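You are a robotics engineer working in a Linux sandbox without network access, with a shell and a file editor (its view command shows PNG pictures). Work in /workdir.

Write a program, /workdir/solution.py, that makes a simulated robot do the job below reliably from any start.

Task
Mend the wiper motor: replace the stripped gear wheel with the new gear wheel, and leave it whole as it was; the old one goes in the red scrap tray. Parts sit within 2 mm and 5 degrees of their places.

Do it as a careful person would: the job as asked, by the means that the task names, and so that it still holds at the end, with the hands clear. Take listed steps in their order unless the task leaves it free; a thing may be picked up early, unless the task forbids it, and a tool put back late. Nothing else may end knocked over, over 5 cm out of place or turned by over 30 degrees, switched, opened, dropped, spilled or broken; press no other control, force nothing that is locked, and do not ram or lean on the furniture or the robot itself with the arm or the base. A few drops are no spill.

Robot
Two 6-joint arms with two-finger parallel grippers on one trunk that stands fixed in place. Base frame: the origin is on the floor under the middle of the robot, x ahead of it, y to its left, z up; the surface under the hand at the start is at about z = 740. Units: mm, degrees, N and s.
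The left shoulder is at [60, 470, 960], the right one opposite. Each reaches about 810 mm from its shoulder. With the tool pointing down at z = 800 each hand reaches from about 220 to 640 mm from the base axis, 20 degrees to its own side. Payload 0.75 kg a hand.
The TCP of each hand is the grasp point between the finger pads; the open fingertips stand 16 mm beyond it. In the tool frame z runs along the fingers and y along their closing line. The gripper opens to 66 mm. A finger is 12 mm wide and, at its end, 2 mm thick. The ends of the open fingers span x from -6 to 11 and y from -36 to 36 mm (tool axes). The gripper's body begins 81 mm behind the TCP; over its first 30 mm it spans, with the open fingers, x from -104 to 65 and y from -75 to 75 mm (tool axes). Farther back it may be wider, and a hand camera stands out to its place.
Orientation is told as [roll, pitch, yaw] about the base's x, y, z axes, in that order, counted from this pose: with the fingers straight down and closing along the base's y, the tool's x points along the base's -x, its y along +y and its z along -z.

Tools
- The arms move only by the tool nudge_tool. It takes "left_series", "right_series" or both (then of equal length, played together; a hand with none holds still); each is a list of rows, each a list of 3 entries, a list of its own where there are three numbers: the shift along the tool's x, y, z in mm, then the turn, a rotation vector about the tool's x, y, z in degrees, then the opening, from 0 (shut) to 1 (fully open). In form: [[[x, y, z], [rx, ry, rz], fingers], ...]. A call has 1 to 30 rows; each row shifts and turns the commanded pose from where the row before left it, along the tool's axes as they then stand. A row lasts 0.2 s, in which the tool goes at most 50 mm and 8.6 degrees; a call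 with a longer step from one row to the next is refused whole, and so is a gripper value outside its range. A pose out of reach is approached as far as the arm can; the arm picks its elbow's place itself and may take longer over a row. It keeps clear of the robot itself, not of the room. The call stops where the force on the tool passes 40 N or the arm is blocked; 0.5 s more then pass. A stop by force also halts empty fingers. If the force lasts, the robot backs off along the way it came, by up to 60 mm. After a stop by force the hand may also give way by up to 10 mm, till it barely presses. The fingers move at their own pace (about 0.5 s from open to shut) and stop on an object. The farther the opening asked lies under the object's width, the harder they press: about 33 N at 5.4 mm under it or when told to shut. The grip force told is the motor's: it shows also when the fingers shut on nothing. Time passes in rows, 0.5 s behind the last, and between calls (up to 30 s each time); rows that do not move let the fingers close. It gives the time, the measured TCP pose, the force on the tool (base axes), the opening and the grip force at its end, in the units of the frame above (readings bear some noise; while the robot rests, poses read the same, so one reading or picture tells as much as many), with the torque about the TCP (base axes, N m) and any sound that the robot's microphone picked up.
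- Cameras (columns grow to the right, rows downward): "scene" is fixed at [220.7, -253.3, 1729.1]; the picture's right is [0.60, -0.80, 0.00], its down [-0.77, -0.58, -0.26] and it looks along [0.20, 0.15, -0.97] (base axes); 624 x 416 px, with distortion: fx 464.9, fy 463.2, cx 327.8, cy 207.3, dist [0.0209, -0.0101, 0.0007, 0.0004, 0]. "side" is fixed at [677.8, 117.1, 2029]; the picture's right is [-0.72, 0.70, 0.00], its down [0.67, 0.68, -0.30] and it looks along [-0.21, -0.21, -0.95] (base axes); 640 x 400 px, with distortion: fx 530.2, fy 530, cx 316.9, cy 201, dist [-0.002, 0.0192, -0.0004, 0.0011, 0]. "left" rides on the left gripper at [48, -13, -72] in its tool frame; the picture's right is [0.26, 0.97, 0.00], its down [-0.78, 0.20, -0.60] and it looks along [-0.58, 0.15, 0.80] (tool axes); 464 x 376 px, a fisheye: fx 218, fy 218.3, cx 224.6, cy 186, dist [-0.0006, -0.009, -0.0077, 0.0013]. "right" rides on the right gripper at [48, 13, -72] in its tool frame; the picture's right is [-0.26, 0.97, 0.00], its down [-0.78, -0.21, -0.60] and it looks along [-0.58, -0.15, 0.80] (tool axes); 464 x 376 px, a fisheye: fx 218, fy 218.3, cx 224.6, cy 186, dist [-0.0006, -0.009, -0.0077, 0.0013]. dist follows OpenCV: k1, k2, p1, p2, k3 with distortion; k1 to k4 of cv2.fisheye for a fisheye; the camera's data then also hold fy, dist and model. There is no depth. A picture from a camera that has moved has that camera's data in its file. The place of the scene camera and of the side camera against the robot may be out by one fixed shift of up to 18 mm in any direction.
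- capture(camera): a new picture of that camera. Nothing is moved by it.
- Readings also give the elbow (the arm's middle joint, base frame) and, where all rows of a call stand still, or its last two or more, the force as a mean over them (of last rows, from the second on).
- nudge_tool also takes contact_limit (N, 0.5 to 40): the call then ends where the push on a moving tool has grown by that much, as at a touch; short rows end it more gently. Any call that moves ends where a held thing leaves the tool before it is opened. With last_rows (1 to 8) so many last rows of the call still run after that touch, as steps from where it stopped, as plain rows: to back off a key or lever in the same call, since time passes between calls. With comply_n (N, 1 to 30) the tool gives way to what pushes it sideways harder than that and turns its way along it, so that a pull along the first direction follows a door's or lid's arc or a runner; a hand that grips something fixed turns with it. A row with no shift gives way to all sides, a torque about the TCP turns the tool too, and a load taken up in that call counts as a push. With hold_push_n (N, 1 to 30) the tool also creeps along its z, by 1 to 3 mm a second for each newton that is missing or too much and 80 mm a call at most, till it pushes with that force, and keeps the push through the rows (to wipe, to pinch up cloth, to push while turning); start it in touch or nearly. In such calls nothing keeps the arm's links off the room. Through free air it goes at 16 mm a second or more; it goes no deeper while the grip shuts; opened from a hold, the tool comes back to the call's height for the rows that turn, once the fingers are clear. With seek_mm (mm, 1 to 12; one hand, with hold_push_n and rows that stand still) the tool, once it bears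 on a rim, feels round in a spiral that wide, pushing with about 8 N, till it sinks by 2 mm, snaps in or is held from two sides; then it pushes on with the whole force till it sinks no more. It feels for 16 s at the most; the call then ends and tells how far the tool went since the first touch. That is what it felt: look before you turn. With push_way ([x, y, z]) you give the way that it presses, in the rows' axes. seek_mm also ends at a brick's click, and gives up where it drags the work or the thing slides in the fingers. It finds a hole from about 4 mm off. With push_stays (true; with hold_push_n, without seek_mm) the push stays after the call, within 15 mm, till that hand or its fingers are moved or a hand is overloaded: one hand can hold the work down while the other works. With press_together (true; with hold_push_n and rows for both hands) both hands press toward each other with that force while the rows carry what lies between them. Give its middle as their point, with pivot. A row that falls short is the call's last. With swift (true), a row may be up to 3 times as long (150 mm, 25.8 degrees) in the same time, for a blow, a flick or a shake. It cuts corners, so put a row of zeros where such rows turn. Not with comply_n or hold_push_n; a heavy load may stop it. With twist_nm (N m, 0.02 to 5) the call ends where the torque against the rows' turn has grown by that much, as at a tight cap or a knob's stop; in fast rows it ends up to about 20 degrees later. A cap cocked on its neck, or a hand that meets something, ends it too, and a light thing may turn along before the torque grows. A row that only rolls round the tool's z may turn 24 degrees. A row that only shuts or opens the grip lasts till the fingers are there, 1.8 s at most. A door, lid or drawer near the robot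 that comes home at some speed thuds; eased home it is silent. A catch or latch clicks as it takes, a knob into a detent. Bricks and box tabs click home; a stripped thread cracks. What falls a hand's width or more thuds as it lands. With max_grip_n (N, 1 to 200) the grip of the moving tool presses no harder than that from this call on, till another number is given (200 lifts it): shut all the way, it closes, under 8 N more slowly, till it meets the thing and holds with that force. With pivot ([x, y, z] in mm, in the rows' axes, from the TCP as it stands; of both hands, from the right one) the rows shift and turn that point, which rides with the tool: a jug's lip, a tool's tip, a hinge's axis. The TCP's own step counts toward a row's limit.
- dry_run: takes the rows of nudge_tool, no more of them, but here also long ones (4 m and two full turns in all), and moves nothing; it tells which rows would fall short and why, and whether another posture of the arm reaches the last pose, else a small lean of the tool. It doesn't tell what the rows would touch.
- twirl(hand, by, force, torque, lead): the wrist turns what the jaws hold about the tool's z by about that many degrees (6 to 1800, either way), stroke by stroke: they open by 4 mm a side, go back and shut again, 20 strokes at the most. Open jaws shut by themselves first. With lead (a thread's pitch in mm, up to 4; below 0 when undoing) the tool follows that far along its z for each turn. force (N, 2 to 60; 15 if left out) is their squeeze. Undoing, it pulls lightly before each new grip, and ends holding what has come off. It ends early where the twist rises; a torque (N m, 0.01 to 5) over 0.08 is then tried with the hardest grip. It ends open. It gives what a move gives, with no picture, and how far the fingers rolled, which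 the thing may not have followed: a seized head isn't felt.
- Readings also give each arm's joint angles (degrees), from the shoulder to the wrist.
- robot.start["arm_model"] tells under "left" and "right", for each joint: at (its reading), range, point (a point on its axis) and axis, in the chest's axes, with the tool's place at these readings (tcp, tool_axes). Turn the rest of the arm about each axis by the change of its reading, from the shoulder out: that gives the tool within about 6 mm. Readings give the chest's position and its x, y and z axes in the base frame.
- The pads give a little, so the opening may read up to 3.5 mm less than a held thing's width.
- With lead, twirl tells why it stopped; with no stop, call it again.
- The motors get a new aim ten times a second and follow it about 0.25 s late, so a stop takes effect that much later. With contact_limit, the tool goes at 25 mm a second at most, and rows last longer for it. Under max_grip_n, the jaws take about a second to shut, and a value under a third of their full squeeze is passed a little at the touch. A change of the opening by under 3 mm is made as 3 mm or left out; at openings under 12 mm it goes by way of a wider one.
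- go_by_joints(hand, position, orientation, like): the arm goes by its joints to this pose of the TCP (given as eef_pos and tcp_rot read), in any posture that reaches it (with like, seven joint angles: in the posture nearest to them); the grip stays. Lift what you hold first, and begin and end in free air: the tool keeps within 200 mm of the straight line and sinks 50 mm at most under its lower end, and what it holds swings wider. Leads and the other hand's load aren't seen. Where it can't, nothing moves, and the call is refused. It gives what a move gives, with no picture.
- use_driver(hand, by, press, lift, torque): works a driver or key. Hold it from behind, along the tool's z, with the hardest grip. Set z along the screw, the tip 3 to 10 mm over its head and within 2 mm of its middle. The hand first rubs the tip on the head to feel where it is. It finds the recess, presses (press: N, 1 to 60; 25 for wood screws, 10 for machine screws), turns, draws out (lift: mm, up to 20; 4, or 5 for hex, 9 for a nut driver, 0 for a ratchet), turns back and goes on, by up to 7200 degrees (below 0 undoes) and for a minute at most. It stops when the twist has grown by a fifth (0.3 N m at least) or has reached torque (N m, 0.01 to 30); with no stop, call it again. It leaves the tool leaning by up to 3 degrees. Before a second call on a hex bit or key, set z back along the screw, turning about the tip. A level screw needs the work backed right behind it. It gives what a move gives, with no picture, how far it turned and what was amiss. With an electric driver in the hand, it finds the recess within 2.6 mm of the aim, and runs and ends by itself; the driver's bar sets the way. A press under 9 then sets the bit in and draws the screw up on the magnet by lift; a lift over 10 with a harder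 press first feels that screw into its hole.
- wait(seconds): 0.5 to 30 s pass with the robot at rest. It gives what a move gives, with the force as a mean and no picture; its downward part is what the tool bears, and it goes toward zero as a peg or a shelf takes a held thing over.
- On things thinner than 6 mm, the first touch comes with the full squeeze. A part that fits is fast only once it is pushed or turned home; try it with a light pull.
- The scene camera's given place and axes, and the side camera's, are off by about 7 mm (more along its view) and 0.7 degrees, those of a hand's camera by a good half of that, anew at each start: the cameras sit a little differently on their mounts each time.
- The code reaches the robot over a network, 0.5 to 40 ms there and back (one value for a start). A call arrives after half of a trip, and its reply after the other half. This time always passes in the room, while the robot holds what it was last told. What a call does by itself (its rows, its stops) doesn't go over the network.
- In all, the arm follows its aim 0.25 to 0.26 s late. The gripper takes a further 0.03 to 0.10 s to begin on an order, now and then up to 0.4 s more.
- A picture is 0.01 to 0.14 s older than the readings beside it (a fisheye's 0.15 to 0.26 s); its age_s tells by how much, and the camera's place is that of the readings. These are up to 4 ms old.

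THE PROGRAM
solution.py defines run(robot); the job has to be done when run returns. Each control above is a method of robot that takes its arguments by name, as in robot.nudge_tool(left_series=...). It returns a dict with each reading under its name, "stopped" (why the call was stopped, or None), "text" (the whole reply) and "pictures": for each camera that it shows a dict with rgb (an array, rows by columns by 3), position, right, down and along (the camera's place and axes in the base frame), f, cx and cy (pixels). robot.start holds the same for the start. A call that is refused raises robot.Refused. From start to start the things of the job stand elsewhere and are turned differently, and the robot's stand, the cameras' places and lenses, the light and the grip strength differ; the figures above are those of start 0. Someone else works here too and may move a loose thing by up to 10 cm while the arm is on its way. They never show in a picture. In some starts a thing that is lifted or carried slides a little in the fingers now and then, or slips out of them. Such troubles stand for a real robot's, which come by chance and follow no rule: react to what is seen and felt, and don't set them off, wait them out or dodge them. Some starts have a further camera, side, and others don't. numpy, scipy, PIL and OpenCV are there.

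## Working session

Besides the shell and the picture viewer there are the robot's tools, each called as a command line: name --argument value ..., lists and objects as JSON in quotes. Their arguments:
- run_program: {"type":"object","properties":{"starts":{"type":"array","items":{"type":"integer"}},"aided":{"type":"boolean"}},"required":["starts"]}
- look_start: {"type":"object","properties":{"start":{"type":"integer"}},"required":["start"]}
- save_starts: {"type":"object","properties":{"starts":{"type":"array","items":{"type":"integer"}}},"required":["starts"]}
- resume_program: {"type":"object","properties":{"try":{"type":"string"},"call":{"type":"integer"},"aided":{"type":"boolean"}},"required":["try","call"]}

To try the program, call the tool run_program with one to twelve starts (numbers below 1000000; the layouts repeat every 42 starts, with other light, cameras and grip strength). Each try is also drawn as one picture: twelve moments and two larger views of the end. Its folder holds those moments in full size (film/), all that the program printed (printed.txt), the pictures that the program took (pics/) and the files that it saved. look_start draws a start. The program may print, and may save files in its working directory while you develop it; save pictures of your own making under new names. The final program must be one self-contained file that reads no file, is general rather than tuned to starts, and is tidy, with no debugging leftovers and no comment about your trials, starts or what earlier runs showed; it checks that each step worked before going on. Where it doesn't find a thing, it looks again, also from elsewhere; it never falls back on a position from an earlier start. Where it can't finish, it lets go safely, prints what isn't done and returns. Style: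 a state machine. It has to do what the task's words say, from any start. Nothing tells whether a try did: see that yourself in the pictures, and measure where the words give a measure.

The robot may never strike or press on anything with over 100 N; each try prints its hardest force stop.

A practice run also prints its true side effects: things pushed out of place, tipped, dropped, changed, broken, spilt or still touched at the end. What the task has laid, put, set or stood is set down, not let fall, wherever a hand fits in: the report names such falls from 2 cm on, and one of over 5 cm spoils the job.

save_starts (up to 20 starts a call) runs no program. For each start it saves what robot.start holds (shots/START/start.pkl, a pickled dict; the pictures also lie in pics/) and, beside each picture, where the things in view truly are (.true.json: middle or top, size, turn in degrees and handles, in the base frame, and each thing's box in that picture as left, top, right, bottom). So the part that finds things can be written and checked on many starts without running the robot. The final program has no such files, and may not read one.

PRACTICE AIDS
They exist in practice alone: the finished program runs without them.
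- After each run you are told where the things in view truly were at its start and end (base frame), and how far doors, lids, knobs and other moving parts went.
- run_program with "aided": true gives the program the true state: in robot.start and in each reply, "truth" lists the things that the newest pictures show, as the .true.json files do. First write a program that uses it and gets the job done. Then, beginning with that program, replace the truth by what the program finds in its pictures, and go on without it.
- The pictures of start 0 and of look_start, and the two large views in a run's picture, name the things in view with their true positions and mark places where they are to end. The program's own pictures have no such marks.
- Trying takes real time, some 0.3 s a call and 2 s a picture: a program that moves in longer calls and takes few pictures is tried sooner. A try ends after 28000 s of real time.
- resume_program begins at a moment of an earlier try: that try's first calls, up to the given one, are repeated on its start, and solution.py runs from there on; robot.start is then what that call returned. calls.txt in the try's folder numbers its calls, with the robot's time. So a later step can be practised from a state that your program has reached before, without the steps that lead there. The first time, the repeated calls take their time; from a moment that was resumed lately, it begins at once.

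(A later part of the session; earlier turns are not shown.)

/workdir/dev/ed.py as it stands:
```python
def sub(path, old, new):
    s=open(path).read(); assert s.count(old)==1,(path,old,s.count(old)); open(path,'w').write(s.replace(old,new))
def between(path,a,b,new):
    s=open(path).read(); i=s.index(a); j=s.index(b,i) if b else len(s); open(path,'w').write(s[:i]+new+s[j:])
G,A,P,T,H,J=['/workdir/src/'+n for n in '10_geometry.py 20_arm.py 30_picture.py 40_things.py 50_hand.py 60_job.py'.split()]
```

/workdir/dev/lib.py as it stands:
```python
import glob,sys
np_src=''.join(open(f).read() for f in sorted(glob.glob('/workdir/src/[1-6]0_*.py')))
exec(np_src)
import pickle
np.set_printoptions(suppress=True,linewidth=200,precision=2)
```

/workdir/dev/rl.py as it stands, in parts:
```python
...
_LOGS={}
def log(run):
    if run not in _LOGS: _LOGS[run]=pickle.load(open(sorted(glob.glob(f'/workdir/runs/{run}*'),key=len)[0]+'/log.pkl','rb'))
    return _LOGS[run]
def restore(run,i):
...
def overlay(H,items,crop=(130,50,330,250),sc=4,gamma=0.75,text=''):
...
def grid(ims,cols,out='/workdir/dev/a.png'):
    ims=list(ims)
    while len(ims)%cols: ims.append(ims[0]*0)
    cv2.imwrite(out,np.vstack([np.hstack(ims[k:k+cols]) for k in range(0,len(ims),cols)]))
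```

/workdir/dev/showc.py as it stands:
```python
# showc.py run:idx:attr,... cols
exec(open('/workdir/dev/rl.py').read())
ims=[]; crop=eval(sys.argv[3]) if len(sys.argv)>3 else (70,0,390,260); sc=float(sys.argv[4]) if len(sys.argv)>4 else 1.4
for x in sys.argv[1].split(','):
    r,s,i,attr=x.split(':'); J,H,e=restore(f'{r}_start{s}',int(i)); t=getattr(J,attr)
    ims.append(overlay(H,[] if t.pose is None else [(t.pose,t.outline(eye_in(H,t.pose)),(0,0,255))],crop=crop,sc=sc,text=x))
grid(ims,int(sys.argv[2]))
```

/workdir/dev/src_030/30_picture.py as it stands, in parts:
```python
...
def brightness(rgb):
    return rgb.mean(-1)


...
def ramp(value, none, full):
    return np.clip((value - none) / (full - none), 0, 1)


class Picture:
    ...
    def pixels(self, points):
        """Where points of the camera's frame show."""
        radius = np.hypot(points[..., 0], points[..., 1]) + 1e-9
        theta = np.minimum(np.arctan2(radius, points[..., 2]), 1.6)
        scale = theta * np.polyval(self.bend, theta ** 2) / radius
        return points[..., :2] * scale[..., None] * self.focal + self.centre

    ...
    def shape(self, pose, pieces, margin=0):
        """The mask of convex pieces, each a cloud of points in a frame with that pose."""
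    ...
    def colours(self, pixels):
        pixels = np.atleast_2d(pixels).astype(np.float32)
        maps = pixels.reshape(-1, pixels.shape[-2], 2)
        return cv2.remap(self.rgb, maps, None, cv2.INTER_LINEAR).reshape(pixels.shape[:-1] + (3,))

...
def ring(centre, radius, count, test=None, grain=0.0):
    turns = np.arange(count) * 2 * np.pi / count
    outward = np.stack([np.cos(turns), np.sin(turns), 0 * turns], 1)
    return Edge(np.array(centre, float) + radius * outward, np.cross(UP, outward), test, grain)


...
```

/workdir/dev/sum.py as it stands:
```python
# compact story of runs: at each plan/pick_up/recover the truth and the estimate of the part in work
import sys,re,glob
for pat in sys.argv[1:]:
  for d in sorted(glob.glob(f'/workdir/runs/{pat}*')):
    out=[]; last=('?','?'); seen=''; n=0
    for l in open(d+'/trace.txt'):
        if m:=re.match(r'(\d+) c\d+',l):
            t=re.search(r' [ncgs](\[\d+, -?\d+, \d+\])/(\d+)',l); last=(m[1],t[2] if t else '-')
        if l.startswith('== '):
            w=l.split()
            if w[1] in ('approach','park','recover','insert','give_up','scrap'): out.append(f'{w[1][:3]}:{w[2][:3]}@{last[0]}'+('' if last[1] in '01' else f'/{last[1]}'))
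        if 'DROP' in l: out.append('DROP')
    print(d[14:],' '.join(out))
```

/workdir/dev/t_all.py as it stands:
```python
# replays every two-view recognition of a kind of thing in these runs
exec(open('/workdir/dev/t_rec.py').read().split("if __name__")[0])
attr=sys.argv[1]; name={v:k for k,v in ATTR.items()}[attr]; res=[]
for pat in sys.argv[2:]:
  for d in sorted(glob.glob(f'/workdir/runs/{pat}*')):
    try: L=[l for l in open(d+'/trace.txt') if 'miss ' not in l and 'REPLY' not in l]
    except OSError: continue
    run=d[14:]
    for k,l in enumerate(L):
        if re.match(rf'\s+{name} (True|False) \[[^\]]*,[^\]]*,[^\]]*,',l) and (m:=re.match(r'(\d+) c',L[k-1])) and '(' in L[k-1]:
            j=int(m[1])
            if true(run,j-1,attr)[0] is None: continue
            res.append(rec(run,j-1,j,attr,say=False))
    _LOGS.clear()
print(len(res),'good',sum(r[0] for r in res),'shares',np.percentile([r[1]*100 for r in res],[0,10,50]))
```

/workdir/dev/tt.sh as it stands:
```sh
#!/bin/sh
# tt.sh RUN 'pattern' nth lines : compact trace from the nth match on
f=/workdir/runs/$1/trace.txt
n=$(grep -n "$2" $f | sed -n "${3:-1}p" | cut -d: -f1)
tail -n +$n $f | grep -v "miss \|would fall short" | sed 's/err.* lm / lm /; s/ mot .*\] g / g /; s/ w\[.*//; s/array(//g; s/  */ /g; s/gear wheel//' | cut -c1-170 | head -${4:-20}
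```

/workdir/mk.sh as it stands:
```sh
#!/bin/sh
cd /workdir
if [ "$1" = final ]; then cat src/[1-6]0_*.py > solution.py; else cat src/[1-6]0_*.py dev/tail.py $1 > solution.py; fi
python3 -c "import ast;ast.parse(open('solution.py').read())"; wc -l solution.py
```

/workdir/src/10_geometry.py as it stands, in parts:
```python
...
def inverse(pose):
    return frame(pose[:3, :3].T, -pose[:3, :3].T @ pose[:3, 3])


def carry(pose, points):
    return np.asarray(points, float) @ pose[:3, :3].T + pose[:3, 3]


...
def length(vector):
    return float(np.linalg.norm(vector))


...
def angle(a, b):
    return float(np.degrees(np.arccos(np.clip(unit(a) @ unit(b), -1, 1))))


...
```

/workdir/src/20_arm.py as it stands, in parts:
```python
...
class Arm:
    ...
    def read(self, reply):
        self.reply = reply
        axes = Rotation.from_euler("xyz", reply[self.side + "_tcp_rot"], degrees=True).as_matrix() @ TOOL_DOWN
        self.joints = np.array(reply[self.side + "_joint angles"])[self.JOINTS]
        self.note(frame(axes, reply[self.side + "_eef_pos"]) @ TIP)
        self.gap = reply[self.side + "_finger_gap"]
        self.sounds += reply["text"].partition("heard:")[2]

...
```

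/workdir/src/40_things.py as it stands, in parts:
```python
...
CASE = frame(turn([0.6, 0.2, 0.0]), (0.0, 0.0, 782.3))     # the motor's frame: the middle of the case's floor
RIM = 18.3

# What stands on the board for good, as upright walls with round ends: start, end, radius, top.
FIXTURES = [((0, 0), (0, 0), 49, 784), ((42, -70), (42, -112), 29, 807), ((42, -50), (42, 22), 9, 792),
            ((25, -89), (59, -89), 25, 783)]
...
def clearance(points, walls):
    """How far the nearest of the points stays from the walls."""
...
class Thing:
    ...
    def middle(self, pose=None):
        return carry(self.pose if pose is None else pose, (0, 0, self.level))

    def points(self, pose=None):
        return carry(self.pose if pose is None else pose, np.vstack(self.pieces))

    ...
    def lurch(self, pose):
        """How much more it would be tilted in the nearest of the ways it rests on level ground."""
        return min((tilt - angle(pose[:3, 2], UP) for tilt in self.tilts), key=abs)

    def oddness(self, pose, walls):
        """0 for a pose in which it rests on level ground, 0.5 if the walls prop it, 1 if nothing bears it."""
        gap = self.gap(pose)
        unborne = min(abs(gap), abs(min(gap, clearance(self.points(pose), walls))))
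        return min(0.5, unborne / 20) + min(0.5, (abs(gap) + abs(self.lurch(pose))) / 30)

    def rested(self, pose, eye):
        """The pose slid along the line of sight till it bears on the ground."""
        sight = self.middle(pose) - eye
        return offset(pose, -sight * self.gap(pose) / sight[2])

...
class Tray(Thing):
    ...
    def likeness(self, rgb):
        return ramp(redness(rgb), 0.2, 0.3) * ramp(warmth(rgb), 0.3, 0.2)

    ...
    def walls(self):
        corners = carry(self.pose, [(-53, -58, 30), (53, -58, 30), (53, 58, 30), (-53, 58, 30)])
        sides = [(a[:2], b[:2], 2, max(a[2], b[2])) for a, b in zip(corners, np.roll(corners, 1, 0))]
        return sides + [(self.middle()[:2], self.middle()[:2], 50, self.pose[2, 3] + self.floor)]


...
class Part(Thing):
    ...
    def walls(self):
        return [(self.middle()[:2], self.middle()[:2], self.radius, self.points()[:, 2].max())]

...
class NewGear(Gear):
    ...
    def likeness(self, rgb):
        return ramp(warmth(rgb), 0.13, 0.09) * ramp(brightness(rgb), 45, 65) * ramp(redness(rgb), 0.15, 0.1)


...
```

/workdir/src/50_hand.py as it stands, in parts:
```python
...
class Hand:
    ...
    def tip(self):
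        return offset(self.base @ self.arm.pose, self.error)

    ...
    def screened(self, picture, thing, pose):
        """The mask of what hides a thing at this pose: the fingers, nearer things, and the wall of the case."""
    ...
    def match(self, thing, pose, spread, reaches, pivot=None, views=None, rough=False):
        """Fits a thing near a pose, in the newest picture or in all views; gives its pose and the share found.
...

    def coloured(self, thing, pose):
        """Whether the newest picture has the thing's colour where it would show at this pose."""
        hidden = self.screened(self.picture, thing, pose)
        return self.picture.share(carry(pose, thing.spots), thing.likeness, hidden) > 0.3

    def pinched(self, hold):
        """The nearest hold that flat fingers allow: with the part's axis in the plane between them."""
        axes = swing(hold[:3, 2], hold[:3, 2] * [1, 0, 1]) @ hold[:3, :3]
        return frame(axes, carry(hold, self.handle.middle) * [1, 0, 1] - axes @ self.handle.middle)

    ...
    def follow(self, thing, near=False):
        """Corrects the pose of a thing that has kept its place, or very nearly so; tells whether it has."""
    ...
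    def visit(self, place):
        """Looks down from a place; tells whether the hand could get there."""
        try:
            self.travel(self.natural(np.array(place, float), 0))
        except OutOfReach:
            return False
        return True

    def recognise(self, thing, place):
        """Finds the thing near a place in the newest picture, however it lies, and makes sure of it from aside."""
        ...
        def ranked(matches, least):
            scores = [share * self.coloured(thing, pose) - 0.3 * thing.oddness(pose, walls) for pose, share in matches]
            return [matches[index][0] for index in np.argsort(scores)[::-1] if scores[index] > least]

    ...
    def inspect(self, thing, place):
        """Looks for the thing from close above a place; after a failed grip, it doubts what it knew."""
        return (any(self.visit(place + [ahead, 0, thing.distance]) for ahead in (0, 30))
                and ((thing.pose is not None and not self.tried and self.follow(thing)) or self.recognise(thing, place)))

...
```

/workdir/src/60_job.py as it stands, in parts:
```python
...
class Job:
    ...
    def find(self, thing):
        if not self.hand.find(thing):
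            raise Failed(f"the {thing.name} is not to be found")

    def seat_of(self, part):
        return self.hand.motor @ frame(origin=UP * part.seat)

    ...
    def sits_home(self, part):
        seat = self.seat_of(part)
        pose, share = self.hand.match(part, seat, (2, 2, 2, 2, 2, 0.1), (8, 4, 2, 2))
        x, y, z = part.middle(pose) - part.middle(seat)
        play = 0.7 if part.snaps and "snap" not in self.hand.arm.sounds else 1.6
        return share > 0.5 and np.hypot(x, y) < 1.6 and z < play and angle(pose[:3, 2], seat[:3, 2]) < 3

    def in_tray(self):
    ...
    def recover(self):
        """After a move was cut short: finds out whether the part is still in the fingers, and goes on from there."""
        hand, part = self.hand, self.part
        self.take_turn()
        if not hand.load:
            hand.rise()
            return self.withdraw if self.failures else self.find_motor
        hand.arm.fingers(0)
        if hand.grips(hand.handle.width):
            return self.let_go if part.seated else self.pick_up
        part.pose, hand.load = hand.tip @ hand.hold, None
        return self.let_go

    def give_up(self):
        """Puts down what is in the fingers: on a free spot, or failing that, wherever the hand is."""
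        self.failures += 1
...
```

run_program --starts '[108,109,110,111,112,113]' --aided true

```text
start 108: the program ran to its end; ended at 440 s after 425 calls; force stops 0; side effects: none; picture: runs/034_start108/film.png
truly, at the start (base frame, mm): new gear wheel middle [341.0, -208.0, 779.0], turned -95.0 degrees; gear case cover middle [377.0, 9.0, 805.0], turned -90.0 degrees; scrap top [457.0, -215.0, 756.0], turned -90.0 degrees; wiper motor middle [392.0, -37.0, 778.0], turned -90.0 degrees; yellow work board middle [402.0, -10.0, 761.0], turned -90.0 degrees; red scrap tray middle [457.0, -215.0, 767.0], turned -90.0 degrees; wiper motor leaflet middle [734.0, 16.0, 873.0], turned -94.0 degrees
truly, at the end (base frame, mm): new gear wheel middle [377.0, 9.0, 783.0], turned -44.0 degrees; gear case cover middle [377.0, 9.0, 805.0], turned -91.0 degrees; stripped gear wheel middle [455.0, -215.0, 783.0], turned -120.0 degrees; scrap top [457.0, -215.0, 756.0], turned -90.0 degrees; wiper motor middle [391.0, -38.0, 778.0], turned -91.0 degrees; red scrap tray middle [457.0, -215.0, 767.0], turned -90.0 degrees; yellow work board middle [402.0, -10.0, 761.0], turned -90.0 degrees
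stopped: drop new line_up [ -4. -27. 867.]
stopped: drop con insert [  1.   1. 826.]
stopped: drop cov line_up [-100.  -99.  828.]
done: the motor is mended and the old wheel is scrapped
appr:cov park:cov appr:con park:con appr:str scra:str appr:new reco:new appr:new inse:new appr:con inse:con reco:con appr:con inse:con appr:cov reco:cov appr:cov inse:cov with:cov looks 147

start 109: the program ran to its end; ended at 426 s after 403 calls; force stops 0; side effects: none; picture: runs/034_start109/film.png
truly, at the start (base frame, mm): new gear wheel middle [326.0, -232.0, 779.0], turned -160.0 degrees; gear case cover middle [427.0, -41.0, 805.0], turned -90.0 degrees; scrap top [469.0, -270.0, 756.0], turned 10.0 degrees; wiper motor middle [442.0, -87.0, 778.0], turned -90.0 degrees; red scrap tray middle [469.0, -270.0, 767.0], turned 10.0 degrees; yellow work board middle [452.0, -60.0, 761.0], turned -90.0 degrees
truly, at the end (base frame, mm): new gear wheel middle [428.0, -40.0, 783.0], turned -157.0 degrees; gear case cover middle [428.0, -40.0, 805.0], turned -88.0 degrees; stripped gear wheel middle [469.0, -269.0, 783.0], turned -107.0 degrees; scrap top [469.0, -270.0, 756.0], turned 10.0 degrees; wiper motor middle [442.0, -87.0, 778.0], turned -91.0 degrees; red scrap tray middle [469.0, -270.0, 767.0], turned 10.0 degrees; yellow work board middle [452.0, -60.0, 761.0], turned -90.0 degrees
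stopped: drop new insert [  2.   1. 835.]
stopped: drop con insert [  2.   0. 825.]
stopped: drop con insert [  3.   1. 817.]
stopped: drop cov pick_up [-68. -88. 770.]
done: the motor is mended and the old wheel is scrapped
appr:cov park:cov appr:con park:con appr:str scra:str appr:new inse:new reco:new appr:new appr:new inse:new appr:con inse:con reco:con appr:con inse:con reco:con appr:con inse:con appr:cov reco:cov inse:cov with:cov looks 132

start 110: the program ran to its end; ended at 485 s after 487 calls; force stops 0; side effects: none; picture: runs/034_start110/film.png
truly, at the start (base frame, mm): new gear wheel middle [335.0, -169.0, 779.0], turned 60.0 degrees; gear case cover middle [427.0, -41.0, 805.0], turned -90.0 degrees; scrap top [507.0, -265.0, 756.0], turned -90.0 degrees; wiper motor middle [442.0, -87.0, 778.0], turned -90.0 degrees; yellow work board middle [452.0, -60.0, 761.0], turned -90.0 degrees; red scrap tray middle [507.0, -265.0, 767.0], turned -90.0 degrees
truly, at the end (base frame, mm): new gear wheel middle [427.0, -39.0, 783.0], turned 58.0 degrees; gear case cover middle [427.0, -40.0, 805.0], turned -76.0 degrees; stripped gear wheel middle [505.0, -266.0, 783.0], turned -119.0 degrees; scrap top [507.0, -265.0, 756.0], turned -90.0 degrees; wiper motor middle [441.0, -86.0, 778.0], turned -90.0 degrees; yellow work board middle [452.0, -60.0, 761.0], turned -90.0 degrees; red scrap tray middle [507.0, -265.0, 767.0], turned -90.0 degrees
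stopped: drop new line_up [ -94. -128.  868.]
stopped: drop con line_up [-44. -22. 830.]
stopped: drop con insert [ -1.   1. 821.]
stopped: drop cov line_up [-69.  92. 820.]
stopped: drop cov insert [  1.   4. 823.]
done: the motor is mended and the old wheel is scrapped
appr:cov park:cov appr:con park:con appr:str scra:str appr:new reco:new appr:new inse:new appr:con reco:con appr:con inse:con reco:con appr:con inse:con appr:cov reco:cov appr:cov inse:cov reco:cov appr:cov inse:cov with:cov looks 164

start 111: the program ran to its end; ended at 964 s after 913 calls; force stops 0; side effects: none; picture: runs/034_start111/film.png
truly, at the start (base frame, mm): new gear wheel middle [323.0, -174.0, 779.0], turned 10.0 degrees; gear case cover middle [427.0, 9.0, 805.0], turned -90.0 degrees; scrap top [507.0, -215.0, 756.0], turned -90.0 degrees; wiper motor middle [442.0, -37.0, 778.0], turned -90.0 degrees; yellow work board middle [452.0, -10.0, 761.0], turned -90.0 degrees; red scrap tray middle [507.0, -215.0, 767.0], turned -90.0 degrees
truly, at the end (base frame, mm): new gear wheel middle [428.0, 11.0, 783.0], turned 27.0 degrees; contact disc middle [428.0, 11.0, 801.0], turned -91.0 degrees; gear case cover middle [315.0, -16.0, 762.0], turned 146.0 degrees; stripped gear wheel middle [507.0, -213.0, 783.0], turned -109.0 degrees; scrap top [507.0, -214.0, 756.0], turned -90.0 degrees; wiper motor middle [442.0, -36.0, 778.0], turned -91.0 degrees; red scrap tray middle [507.0, -214.0, 767.0], turned -90.0 degrees; yellow work board middle [452.0, -9.0, 761.0], turned -90.0 degrees
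stopped: drop cov park [-55. -37. 842.]
stopped: drop con park [-82.  61. 761.]
stopped: drop new park [ -76. -123.  817.]
stopped: drop con line_up [-83.  61. 788.]
stopped: the arm was held up
stopped: the arm was held up
stopped: the arm was held up
stopped: the arm was held up
stopped: the arm was held up
stopped: the arm was held up
stopped: stopped in row 5 (right hand): the held thing left the tool; the commanded pose is now the measured one
the fingers shut to 0 mm: that is not the grip sought on the cover
stopped: the arm was held up
stopped: the arm was held up
cannot go on (Failed): too many attempts
not done: the cover is not in its place
appr:cov park:cov reco:cov appr:con park:con reco:con park:con appr:str scra:str appr:new park:new appr:new park:new reco:new appr:new park:new appr:new inse:new appr:con reco:con appr:con inse:con appr:cov reco:cov appr:cov reco:cov appr:cov reco:cov appr:cov reco:cov appr:cov reco:cov appr:cov reco:cov appr:cov reco:cov appr:cov appr:cov reco:cov appr:cov reco:cov give:cov with:cov looks 310

start 112: the program ran to its end; ended at 312 s after 383 calls; force stops 0; side effects: wm wheel is still touched; picture: runs/034_start112/film.png
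truly, at the start (base frame, mm): new gear wheel middle [320.0, -266.0, 779.0], turned -71.0 degrees; gear case cover middle [377.0, 9.0, 805.0], turned -90.0 degrees; scrap top [457.0, -215.0, 756.0], turned -90.0 degrees; wiper motor middle [392.0, -37.0, 778.0], turned -90.0 degrees; yellow work board middle [402.0, -10.0, 761.0], turned -90.0 degrees; red scrap tray middle [457.0, -215.0, 767.0], turned -90.0 degrees
truly, at the end (base frame, mm): new gear wheel middle [196.0, 24.0, 763.0], turned -104.0 degrees; contact disc middle [296.0, 70.0, 758.0], turned -100.0 degrees; gear case cover middle [325.0, -90.0, 762.0], turned 90.0 degrees; stripped gear wheel middle [455.0, -216.0, 783.0], turned -122.0 degrees; scrap top [457.0, -215.0, 756.0], turned -90.0 degrees; wiper motor middle [392.0, -37.0, 778.0], turned -91.0 degrees; red scrap tray middle [457.0, -215.0, 767.0], turned -90.0 degrees; yellow work board middle [402.0, -10.0, 761.0], turned -90.0 degrees
stopped: drop cov park [-57. -68. 843.]
stopped: drop new insert [  4.  -0. 845.]
the fingers shut to 0 mm: that is not the grip sought on the new gear wheel
cannot go on (OutOfReach): the new gear wheel at [-179.   15.  766.]
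not done: the new gear wheel is not in its place; the contact disc is not in its place; the cover is not in its place
appr:cov park:cov reco:cov appr:con park:con appr:str scra:str appr:new inse:new reco:new appr:new appr:new give:new with:new looks 78

start 113: the program ran to its end; ended at 457 s after 444 calls; force stops 0; side effects: none; picture: runs/034_start113/film.png
truly, at the start (base frame, mm): new gear wheel middle [317.0, -251.0, 779.0], turned 104.0 degrees; gear case cover middle [377.0, 9.0, 805.0], turned -90.0 degrees; scrap top [457.0, -215.0, 756.0], turned -90.0 degrees; wiper motor middle [392.0, -37.0, 778.0], turned -90.0 degrees; yellow work board middle [402.0, -10.0, 761.0], turned -90.0 degrees; red scrap tray middle [457.0, -215.0, 767.0], turned -90.0 degrees
truly, at the end (base frame, mm): new gear wheel middle [378.0, 10.0, 783.0], turned 124.0 degrees; gear case cover middle [378.0, 10.0, 805.0], turned -91.0 degrees; stripped gear wheel middle [457.0, -215.0, 783.0], turned -120.0 degrees; scrap top [457.0, -215.0, 756.0], turned -90.0 degrees; wiper motor middle [392.0, -37.0, 778.0], turned -91.0 degrees; red scrap tray middle [457.0, -215.0, 767.0], turned -90.0 degrees; yellow work board middle [402.0, -10.0, 761.0], turned -90.0 degrees
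stopped: drop str scrap [  80. -225.  806.]
stopped: drop new line_up [-14. -72. 870.]
stopped: drop con line_up [-33.  26. 835.]
stopped: drop con insert [  1.   1. 825.]
stopped: drop cov line_up [-71. -86. 835.]
done: the motor is mended and the old wheel is scrapped
appr:cov park:cov appr:con park:con appr:str scra:str reco:str scra:str appr:new reco:new appr:new inse:new appr:con reco:con appr:con inse:con reco:con appr:con inse:con appr:cov reco:cov appr:cov inse:cov with:cov looks 146
```

```bash
cd /workdir && python3 dev/sum.py 034_start111 034_start112 | cut -c1-700; grep -v "REPLY.*would fall" runs/034_start111/trace.txt | awk '/== approach cover/{n++} n>=2' | head -24 | sed 's/err.* lm / lm /; s/ mot .*\] F / F /; s/ w\[.*//; s/array(//g; s/  */ /g' | cut -c1-170; echo;  dev/tt.sh 034_start112 "DROP" 2 26 | cut -c1-150
```

```text
034_start111 app:cov@10/- par:cov@19/4 DROP rec:cov@19/4 app:con@21/180 par:con@29 DROP rec:con@31 par:con@32 app:str@36 scr:str@46 app:new@51 par:new@61/179 app:new@65/143 par:new@75/144 DROP rec:new@75/144 app:new@76/143 par:new@86/143 app:new@91/47 ins:new@102/2 app:con@136 DROP rec:con@147 app:con@148 ins:con@157 app:cov@180 rec:cov@189/180 app:cov@192/180 rec:cov@202/179 app:cov@205/180 rec:cov@215/179 app:cov@218/180 rec:cov@230/179 app:cov@233/180 rec:cov@245/180 app:cov@248/180 rec:cov@258/180 app:cov@261/180 rec:cov@271/180 app:cov@274/180 app:cov@284/180 rec:cov@294/180 app:cov@297/180 rec:cov@309/179 giv:cov@309/179
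034_start112 app:cov@6/- par:cov@13 DROP rec:cov@13 app:con@15/180 par:con@22 app:str@26 scr:str@38/2 app:new@43 ins:new@50 DROP rec:new@50 app:new@51/130 app:new@58/130 giv:new@77/130
== approach cover t 539.0
 miss [ 0.3 -1.1 0.9 -0.1 -0.1 0. ] p 12 push None drift [-0.13, -0.5, 0.55, 0.36, -0.28, -0.28] heave 3.1
 miss [ 0.9 -0.6 -0.9 -0. -0.2 0. ] p 25.0 push None drift [-0.11, -0.49, 0.42, 0.36, -0.11, -0.28] heave 3.1
181 c524 approach tip [-91.9 -29.3 833.4] lm 0.92/56 F [0.7 1.2 0.8] g 44.4 [('con', 0.81), ('con', 0.81)] g[332, -20, 762]/180
 cover True [1.0] ([-93.9, -27.8, 761. ]), [0., 0.]))
 miss [ 0.6 -0.1 2.1 0.2 -0.5 0. ] p 25.0 push None drift [-0.14, -0.4, 0.22, 0.57, 0.11, -0.38] heave 2.8
182 c530 approach tip [-95.8 -33.1 828.3] lm 0.81/71 F [-0.3 0.3 0.6] g 55.4 [] g[332, -20, 762]/180
== grasp cover t 547.1
 cover True [0.97] ([-93.1, -26.1, 761. ]), [ 0., -0.]))
 miss [ 1.7 0.5 2.2 0.1 -0.2 -0.4] p 10 push None drift [-0.14, -0.31, 0.33, 0.74, 0.05, -0.38] heave 2.8
183 c532 grasp tip [-94.1 -29.7 787. ] lm 0.72/44 F [-1. 0.7 1.3] g 55.4 [] g[332, -20, 762]/180
 cover True [0.95] ([-91.9, -23.9, 761. ]), [0., 0.]))
 miss [ 0.8 0.6 4.7 0.3 0.1 -0.2] p 4 push None drift [-0.06, -0.02, 0.4, 0.74, -0.18, -0.34] heave 2.8
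184 c534 grasp tip [-90.9 -24.3 774.7] lm 0.63/31 F [-0.9 -2.3 4.9] g 55.4 [] g[334, -16, 762]/180
 cover False [0.31, 0.18] ([-91.9, -23.9, 761. ]), [0., 0.]))
 miss [ 2.7 2.3 9.7 1.1 -0.4 -0.5] p 4 push None drift [0.03, 0.46, 0.31, 0.66, -0.05, -0.53] heave 2.8
185 c536 grasp tip [-89. -20.9 774.8] lm 0.61/31 F [-3.2 -6.2 10. ] g 55.4 [] g[336, -13, 762]/180
 cover False [0.08, 0.08] ([-91.9, -23.9, 761. ]), [0., 0.]))
 miss [ 2.9 4.1 9.8 0.9 -0.4 -0.3] p 4 push None drift [0.07, 0.92, 0.64, 0.58, -0.05, -0.53] heave 2.8
186 c538 grasp tip [-88.8 -20.3 774.6] lm 0.61/32 F [-3.7 -5.3 11.6] g 55.4 [] g[336, -12, 762]/180
 cover False [0.11, 0.09] ([-91.9, -23.9, 761. ]), [0., 0.]))
 miss [ 3.1 4.4 9.4 1. -0.7 -0.1] p 4 push None drift [0.09, 1.39, 0.85, 0.58, 0.01, -0.57] heave 2.8
187 c540 grasp tip [-89.4 -19.9 774.3] lm 0.63/31 F [ 0.6 -0.2 18.5] g 55.4 [] g[337, -12, 762]/180
 cover False [0.12, 0.1] ([-91.9, -23.9, 761. ]), [0., 0.]))

 DROP new  [ 3.8 -0.4 845.4]
== recover new  t 174.9
== let_go new  t 176.2
== check new  t 180.3
51 c169 check tip [ 1.1 0.9 894.1] lm 0.95/99 g 36.0 [] n[196, 24, 763]/130
 new  True [0.79, 0.21, 0.17] ([ -5.8, -6. , 829.5]), [-0., 0.]))
== plan new  t 182.3
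== approach new  t 182.3
52 c172 approach tip [ -5.4 -5.4 893.3] lm 1.00/73 g 36.0 [] n[196, 24, 763]/130
 new  True [0.79] ([ -6.4, -5.9, 830.2]), [-0., -0.]))
53 c178 approach tip [ -8.5 -11.8 862.9] lm 0.98/91 g 36.0 [] n[196, 24, 763]/130
== grasp new  t 187.8
 new  True [0.56, 0.2] ([ -7.7, -10. , 830.1]), [-0., -0.]))
 new  True [0.61] ([ -9. , -12.5, 825.7]), [ 0., -0.]))
54 c180 grasp tip [-10.1 -12.6 843.6] lm 0.96/72 g 36.0 [] n[196, 24, 763]/130
 new  True [0.36] ([-10.2, -13.3, 825.3]), [0., 0.]))
55 c182 grasp tip [ -9.3 -11.6 838. ] lm 0.96/69 g 36.0 [] n[196, 24, 763]/130
 new  False [0.33, 0.13] ([-10.2, -13.3, 825.3]), [0., 0.]))
56 c184 grasp tip [ -9.9 -13. 836.1] lm 0.96/68 g 36.0 [] n[196, 24, 763]/130
 new  False [0.33, 0.15] ([-10.2, -13.3, 825.3]), [0., 0.]))
== let_go new  t 195.8
== check new  t 199.9
57 c190 check tip [-11.2 -15.5 889.3] lm 0.93/70 g 36.0 [] n[196, 24, 763]/130
58 c193 check tip [-47.9 21.1 884. ] lm 0.94/84 g 36.0 [('new', 0.35), ('new', 0.32), ('new', 0.24)] n[196, 24, 763]/130
 new  True [0.41, 0.41, 0.4, 0.4] ([ 2.4, 2.9, 774.4]), [34. , -5.4]))
== plan new  t 210.4
```

```bash
cd /workdir && python3 - <<'E'
exec(open('dev/ed.py').read())
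between(T,'    def oddness(self','    def rested(','''    def oddness(self, pose, walls):
        """0 for a pose in which it rests on level ground, 0.5 if the walls prop it, 1 or more if it cannot be."""
        gap = self.gap(pose)
        unborne = min(abs(gap), abs(min(gap, clearance(self.points(pose), walls))))
        sunken = ramp(clearance(self.middle(pose)[None], FIXTURES), -3, -8)
        return min(0.5, unborne / 20) + min(0.5, (abs(gap) + abs(self.lurch(pose))) / 30) + sunken

''')
between(H,'    def inspect(self','    def find(self','''    def inspect(self, thing, place):
        """Looks for the thing from close above a place; after a failed grip, it doubts what it knew."""
        if not any(self.visit(place + [ahead, 0, thing.distance]) for ahead in (0, 30)):
            return False
        unmoved = thing.pose is not None and not self.tried and self.follow(thing)
        return (unmoved and thing.oddness(thing.pose, self.walls(thing)) < 0.7) or self.recognise(thing, place)

''')
E
python3 dev/t_rec.py 034:112:57:58:new; (python3 dev/t_rec.py $(cat dev/cases.txt) | grep -v ^ok; python3 dev/t_all.py cover 034;  python3 dev/t_all.py disc 034 ) & python3 dev/t_all.py new 034 033_start118 033_start103 > /tmp/o2; wait; cat /tmp/o2; ./mk.sh
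```

```text
no  034112 57 58 new 7s true [-181.   15.  763.] 130 | 0.43 o0.5 [ -1.   1. 780.] t15 az-27 | 2nd 0.38 t50 o0.5
no  02327 68 69 new 7s true [-25. -93. 778.] 143 | 0.38 o0.6 [-12.  -9. 826.] t143 az34 | 2nd 0.32 t44 o0.5
no  02935 25 26 new 3s true [ -70. -107.  781.] 90 | 0.24 o0.2 [-219. -118.  764.] t47 az-29 | 2nd 0.20 t46 o0.1
no  034108 111 112 cover 2s true [ -99. -100.  762.] 0 |
BAD 034111 20 21 cover 1s true [-95. -29. 762.] 180 | 0.89 o0.5 [-93. -29. 763.] t0 az-42 | 2nd 0.57 t12 o0.5
BAD 034111 193 194 cover 1s true [-99. -37. 762.] 180 | 0.89 o0.5 [-97. -37. 763.] t0 az-179 | 2nd 0.49 t18 o0.7
BAD 034111 206 207 cover 1s true [-99. -44. 762.] 180 | 0.88 o0.5 [-96. -44. 763.] t0 az-175 | 2nd 0.44 t16 o0.6
no  034111 219 220 cover 1s true [-106.  -48.  762.] 180 | 0.46 o0.6 [-110.  -49.  768.] t23 az-158
BAD 034111 221 222 cover 1s true [-106.  -48.  762.] 180 | 0.80 o0.6 [-103.  -48.  763.] t0 az28 | 2nd 0.32 t25 o0.8
no  034111 234 235 cover 1s true [-103.  -56.  762.] 180 | 0.44 o0.7 [-107.  -59.  769.] t23 az-150
BAD 034111 236 237 cover 1s true [-103.  -56.  762.] 180 | 0.81 o0.6 [-101.  -57.  763.] t0 az60 | 2nd 0.38 t30 o0.9
BAD 034111 249 250 cover 1s true [-104.  -57.  762.] 180 | 0.81 o0.5 [-102.  -57.  763.] t0 az-138 | 2nd 0.46 t19 o0.5
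BAD 034111 262 263 cover 1s true [-103.  -59.  762.] 180 | 0.86 o0.6 [-100.  -59.  763.] t0 az-138 | 2nd 0.47 t15 o0.5
BAD 034111 275 276 cover 1s true [-100.  -54.  762.] 180 | 0.86 o0.6 [-97. -54. 763.] t0 az50 | 2nd 0.40 t31 o1.0
BAD 034111 283 284 cover 1s true [-106.  -24.  762.] 180 | 0.85 o0.6 [-103.  -24.  763.] t0 az-178 | 2nd 0.35 t24 o0.7
BAD 034111 285 286 cover 1s true [-106.  -24.  762.] 180 | 0.83 o0.6 [-103.  -24.  763.] t0 az175 | 2nd 0.31 t28 o0.8
no  034111 298 299 cover 1s true [-108.  -24.  762.] 180 | 0.50 o0.7 [-112.  -28.  768.] t26 az-140
BAD 034111 300 301 cover 1s true [-108.  -24.  762.] 180 | 0.81 o0.6 [-106.  -25.  763.] t0 az36 | 2nd 0.31 t28 o0.8
BAD 034112 14 15 cover 1s true [-51. -99. 762.] 180 | 0.90 o0.4 [-52. -99. 766.] t6 az-102 | 2nd 0.56 t15 o0.7
20 good 4 shares [  0.  46.  82.]
2 good 2 shares [ 82.  83.  83.]
no  034109 59 60 new 7s true [   0.    0.  783.] 1 | 0.44 o0.6 [ -6.  -2. 812.] t46 az179 | 2nd 0.45 t7 o0.8
no  034111 4 5 new 3s true [ -35. -121.  779.] 180 | 0.22 o0.2 [-221.    5.  764.] t46 az-89 | 2nd 0.20 t49 o0.2
no  034112 57 58 new 7s true [-181.   15.  763.] 130 | 0.43 o0.5 [ -1.   1. 780.] t15 az-27 | 2nd 0.38 t50 o0.5
no  034112 59 60 new 7s true [-181.   15.  763.] 130 | 0.46 o0.5 [ -4.  -2. 810.] t21 az-118 | 2nd 0.41 t45 o0.5
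no  034112 63 64 new 7s true [-181.   15.  763.] 130 | 0.48 o0.8 [  1.  -3. 787.] t5 az-71 | 2nd 0.36 t45 o0.6
no  034112 65 66 new 3s true [-181.   15.  763.] 130 | 0.41 o0.3 [-177.   19.  760.] t44 az-152 | 2nd 0.34 t49 o0.2
no  034112 68 69 new 7s true [-181.   15.  763.] 130 | 0.43 o1.0 [  0.  -8. 798.] t24 az144 | 2nd 0.30 t146 o0.7
no  034112 71 72 new 6s true [-181.   15.  763.] 130 |
no  034112 74 75 new 7s true [-181.   15.  763.] 130 | 0.57 o0.6 [  0.  -5. 805.] t39 az-92 | 2nd 0.46 t144 o0.6
BAD 034112 76 77 new 3s true [-181.   15.  763.] 130 | 0.43 o0.2 [-175.   17.  762.] t47 az-148 | 2nd 0.28 t48 o0.1
36 good 26 shares [  0.  43.  74.]
1633 solution.py
```

```bash
cd /workdir && dev/tt.sh 034_start109 "DROP" 1 22 | cut -c1-150; cat > dev/t_home.py <<'E'
exec(open('/workdir/dev/rl.py').read())
yes,no=[],[]
for d in sorted(glob.glob('/workdir/runs/03[24]*/log.pkl')):
    run=d[14:-8]
    for i,e in enumerate(log(run)):
        T={t['name']:t for t in e['truth'] or []}
        if e['load'] or length(e['tip'][:2,3])>45 or 'wiper motor' not in T: continue
        c=np.array(T['wiper motor']['centre'][:2])+[-15,46]
        inside=[n for n,t in T.items() if 'centre' in t and length(t['centre'][:2]-c)<25]
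        if any(n[:3] in ('gea','con','str') for n in inside): continue
        J,H,_=restore(run,i); J.new.pose=None; seat=J.seat_of(J.new)
        pose,share=H.match(J.new,seat,(2,2,2,2,2,0.1),(8,4,2,2)); x,y,z=J.new.middle(pose)-J.new.middle(seat)
        (yes if inside else no).append((round(share,2),round(np.hypot(x,y),1),round(z,1),round(angle(pose[:3,2],seat[:3,2]),1),int(e['tip'][2,3]),J.sits_home(J.new)))
    _LOGS.clear()
f=lambda L:' '.join('%.2f/%.1f/%.1f/%.1f/%d/%d'%x for x in L)
print('in',len(yes),sum(y[-1] for y in yes),f(sorted(yes)[:8])); print('empty',len(no),sum(y[-1] for y in no),f(sorted(no)[-10:]))
E
python3 dev/t_home.py
```

```text
 DROP new  [ 1.7 0.7 834.8]
== recover new  t 184.2
== let_go new  t 185.5
== check new  t 189.6
56 c176 check tip [ 0.9 0.1 883.8] lm 0.96/101 g 36.0 [] n[427, -41, 783]/1
 new  True [0.68, 0.41, 0.38, 0.15] ([ -7.2, -5. , 825. ]), [-0., 0.]))
== plan new  t 191.7
== approach new  t 191.7
57 c179 approach tip [ -5.9 -4.2 889.7] lm 0.99/84 g 36.0 [] n[427, -41, 783]/1
 new  True [0.64, 0.36] ([ -8.2, -5.9, 826. ]), [0., 0.]))
58 c185 approach tip [-10.7 -9.9 860.8] lm 0.95/103 g 36.0 [] n[427, -41, 783]/1
== grasp new  t 197.2
 new  False [0.44, 0.43, 0.42, 0.32] ([ -8.2, -5.9, 826. ]), [0., 0.]))
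== plan new  t 200.1
== approach new  t 200.1
59 c189 approach tip [ -8.7 -5.3 889.3] lm 1.00/81 g 36.0 [] n[427, -41, 783]/1
60 c192 approach tip [-44.4 32.9 871.6] lm 0.97/101 g 36.0 [('new', 0.31), ('new', 0.24), ('new', 0.16)] n[427, -41, 783]/1
 new  False [0.45, 0.44, 0.41, 0.38] ([ -8.2, -5.9, 826. ]), [0., 0.]))
61 c195 approach tip [-21.9 2.5 847.3] lm 0.89/119 g 36.0 [] n[427, -41, 783]/1
62 c198 approach tip [ 27.3 -29.9 845.3] lm 0.80/85 g 36.0 [('new', 0.15), ('new', 0.15), ('new', 0.16)] n[427, -41, 783]/1
 new  True [0.96, 0.24, 0.22, 0.21] ([ 0.1, 1.8, 785. ]), [-0., 0.]))
63 c204 approach tip [ -2.9 -2.8 827.5] lm 0.85/100 g 36.0 [] n[427, -41, 783]/1
in 27 27 0.87/0.9/-0.9/0.6/796/1 0.94/1.0/-0.7/0.7/796/1 0.95/0.1/0.8/0.6/819/1 0.96/0.4/0.2/0.6/821/1 0.96/0.6/-0.2/0.3/821/1 0.97/0.2/0.7/0.4/821/1 0.97/0.3/0.6/0.6/883/1 0.98/0.2/0.6/0.6/823/1
empty 15 1 0.33/1.7/-0.9/0.6/894/0 0.36/2.5/-1.4/0.2/840/0 0.43/4.3/-0.2/0.4/850/0 0.49/2.0/-1.2/0.4/917/0 0.62/2.6/-0.2/1.0/884/0 0.64/1.9/0.1/1.0/847/0 0.65/1.5/-0.1/0.4/851/1 0.73/2.7/0.1/1.0/882/0 0.77/4.3/-1.6/1.2/862/0 0.88/4.6/-2.4/1.5/843/0
```

```bash
cd /workdir && cat > dev/t_x.py <<'E'
exec(open('/workdir/dev/rl.py').read())
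ims=[]
for r,i in (('034_start112',51),('034_start112',57),('034_start112',58),('034_start112',59),('034_start109',56),('034_start109',59),('034_start109',60),('034_start109',61)):
    J,H,e=restore(r,i); P=H.picture; seat=J.seat_of(J.new); u,v=P.pixels(carry(inverse(P.pose),J.new.middle(seat))).astype(int).clip(75,[380,290])
    J.new.pose=None
    c=P.colours(P.pixels(carry(inverse(P.pose),carry(seat,J.new.spots))))
    print(r,i,np.median(c,0),'share',round(P.share(carry(seat,J.new.spots),J.new.likeness,H.screened(P,J.new,seat)),2))
    ims.append(overlay(H,[],crop=(u-70,v-70,u+70,v+70),sc=2.3,gamma=1,text=f'{r[9:]}:{i}'))
grid(ims,4)
E
python3 dev/t_x.py
```

```text
034_start112 51 [151.2  149.97 152.81] share 1.0
034_start112 57 [135.01 133.51 136.29] share 1.0
034_start112 58 [144.96 142.86 143.88] share 1.0
034_start112 59 [132.43 130.33 131.92] share 1.0
034_start109 56 [254.08 254.11 244.49] share 1.0
034_start109 59 [248.8  249.96 235.44] share 1.0
034_start109 60 [210.5  199.45 174.03] share 1.0
034_start109 61 [147.23 145.57 128.2 ] share 1.0
```

View /workdir/dev/a.png

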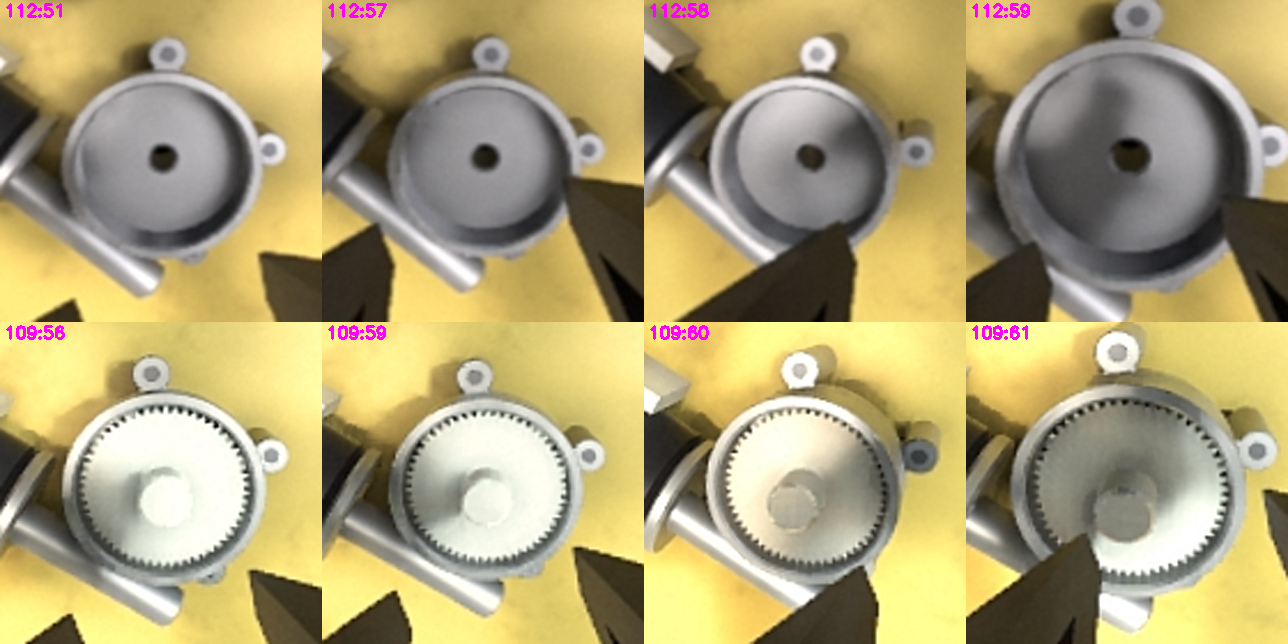

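```bash
cd /workdir && python3 - <<'E'
exec(open('dev/ed.py').read())
between(H,'    def coloured(self','    def pinched(','''    def credible(self, thing, pose):
        """Whether the newest picture has the thing's colour at this pose, and the case's bore does not show through."""
        picture, hidden = self.picture, self.screened(self.picture, thing, pose)
        bore = picture.share(carry(self.motor, BORE), lambda rgb: (brightness(rgb) < 55) > thing.likeness(rgb),
                             hidden | 1 - picture.shape(pose, thing.pieces))
        return not bore > 0.6 and picture.share(carry(pose, thing.spots), thing.likeness, hidden) > 0.3

''')
sub(H,'share * self.coloured(thing, pose)','share * self.credible(thing, pose)')
sub(H,'''        unmoved = thing.pose is not None and not self.tried and self.follow(thing)
        return (unmoved and thing.oddness(thing.pose, self.walls(thing)) < 0.7) or self.recognise(thing, place)
''','''        return (thing.pose is not None and not self.tried and self.follow(thing) and self.credible(thing, thing.pose)
                and thing.oddness(thing.pose, self.walls(thing)) < 0.7) or self.recognise(thing, place)
''')
sub(T,'''RIM = 18.3
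''','''RIM = 18.3
BORE = ring((0, 0, 0), 2.5, 12).points
''')
sub(J,'''        part.pose, hand.load = hand.tip @ hand.hold, None
        return self.let_go
''','''        part.pose, hand.load = hand.tip @ hand.hold, None
        if length(hand.tip[:2, 3]) < 10:
            part.pose = self.seat_of(part)
        return self.let_go
''')
sub(J,'''        return share > 0.5 and np.hypot(x, y) < 1.6 and z < play and angle(pose[:3, 2], seat[:3, 2]) < 3
''','''        return (share > 0.5 and self.hand.credible(part, pose)
                and np.hypot(x, y) < 1.6 and z < play and angle(pose[:3, 2], seat[:3, 2]) < 3)
''')
E
python3 dev/t_home.py; cat > dev/t_x.py <<'E'
exec(open('/workdir/dev/rl.py').read())
import collections
C=collections.Counter()
for d in sorted(glob.glob('/workdir/runs/03[2]*/log.pkl'))+sorted(glob.glob('/workdir/runs/02[12]*/log.pkl')):
    run=d[14:-8]; L=log(run)
    for i,e in enumerate(L[:-1]):
        if e['tag']!='check' or L[i-1]['tag']!='push_home': continue
        J,H,_=restore(run,i); p=next(t for t in J.parts if t.name==L[i-1]['load']); s=J.seat_of(p)
        sh=H.picture.share(carry(s,p.spots),p.likeness,H.screened(H.picture,p,s)); C[p.name,bool(H.credible(p,s))]+=1
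        if not sh>0.6: print(run,i,p.name,sh)
    _LOGS.clear()
print(C)
E
python3 dev/t_x.py & python3 dev/t_all.py new 034_start112 034_start109 021_start19 > /tmp/o2; wait; cat /tmp/o2
```

```text
in 27 27 0.87/0.9/-0.9/0.6/796/1 0.94/1.0/-0.7/0.7/796/1 0.95/0.1/0.8/0.6/819/1 0.96/0.4/0.2/0.6/821/1 0.96/0.6/-0.2/0.3/821/1 0.97/0.2/0.7/0.4/821/1 0.97/0.3/0.6/0.6/883/1 0.98/0.2/0.6/0.6/823/1
empty 15 0 0.33/1.7/-0.9/0.6/894/0 0.36/2.5/-1.4/0.2/840/0 0.43/4.3/-0.2/0.4/850/0 0.49/2.0/-1.2/0.4/917/0 0.62/2.6/-0.2/1.0/884/0 0.64/1.9/0.1/1.0/847/0 0.65/1.5/-0.1/0.4/851/0 0.73/2.7/0.1/1.0/882/0 0.77/4.3/-1.6/1.2/862/0 0.88/4.6/-2.4/1.5/843/0
Counter({('new gear wheel', True): 18, ('contact disc', True): 17})
no  034112 57 58 new 6s true [-181.   15.  763.] 130 |
no  034112 59 60 new 6s true [-181.   15.  763.] 130 |
no  034112 63 64 new 6s true [-181.   15.  763.] 130 |
no  034112 65 66 new 3s true [-181.   15.  763.] 130 | 0.41 o0.3 [-177.   19.  760.] t44 az-152 | 2nd 0.34 t49 o0.2
no  034112 68 69 new 6s true [-181.   15.  763.] 130 |
no  034112 71 72 new 6s true [-181.   15.  763.] 130 |
no  034112 74 75 new 6s true [-181.   15.  763.] 130 |
BAD 034112 76 77 new 3s true [-181.   15.  763.] 130 | 0.43 o0.2 [-175.   17.  762.] t47 az-148 | 2nd 0.28 t48 o0.1
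no  034109 59 60 new 7s true [   0.    0.  783.] 1 | 0.44 o0.6 [ -6.  -2. 812.] t46 az179 | 2nd 0.45 t7 o0.8
no  02119 65 66 new 7s true [ -7.  -3. 804.] 46 | 0.00 o0.2 [ -5.  10. 781.] t93 az21 | 2nd 0.00 t44 o0.3
no  02119 77 78 new 7s true [ -7.  -3. 804.] 46 | 0.00 o0.1 [  19.   18.  782.] t91 az-149 | 2nd 0.00 t89 o0.2
no  02119 89 90 new 7s true [ -7.  -3. 804.] 46 | 0.00 o0.2 [  15.   11.  783.] t92 az46 | 2nd 0.00 t91 o0.2
16 good 4 shares [ 0.  0.  0.]
```

```bash
cd /workdir && sed -i 's/enumerate(L\[:-1\])/enumerate(L)/' dev/t_x.py && python3 dev/t_x.py & cd /workdir && python3 dev/t_rec.py 021:19:64:65:new 021:19:76:77:new 021:19:88:89:new 021:19:77:78:new; python3 dev/showc.py 021:19:64:new,021:19:65:new,021:19:66:new,021:19:77:new,021:19:78:new,021:19:90:new 3; wait
```

```text
Counter({('new gear wheel', True): 18, ('contact disc', True): 17, ('cover', True): 17})
ok  02119 64 65 new 7s true [ -7.  -3. 804.] 46 | 0.67 o0.6 [ -8.  -3. 806.] t47 az7 | 2nd 0.33 t1 o0.0
no  02119 76 77 new 0s true [ -7.  -3. 804.] 46 |
no  02119 88 89 new 0s true [ -7.  -3. 804.] 46 |
no  02119 77 78 new 7s true [ -7.  -3. 804.] 46 | 0.00 o0.1 [  19.   18.  782.] t91 az-149 | 2nd 0.00 t89 o0.2
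```

View /workdir/dev/a.png

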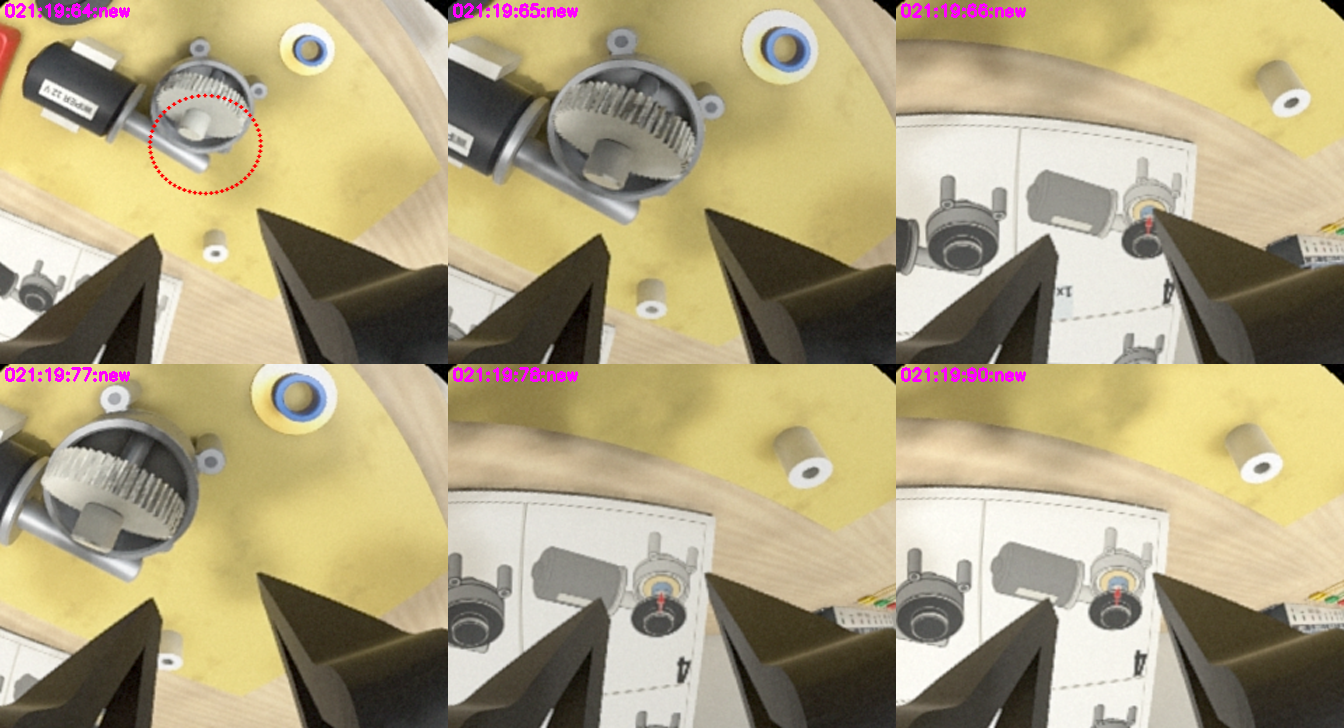

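```bash
cd /workdir && ./mk.sh; cat > dev/ends.py <<'E'
import glob,sys,re
for d in sorted(glob.glob(f'/workdir/runs/{sys.argv[1]}*')):
    t=open(d+'/printed.txt').read().strip().split('\n')
    print(d[14:],' | '.join(x[:60] for x in t[:-1] if not x.startswith('done')))
E
```

```text
1639 solution.py
```

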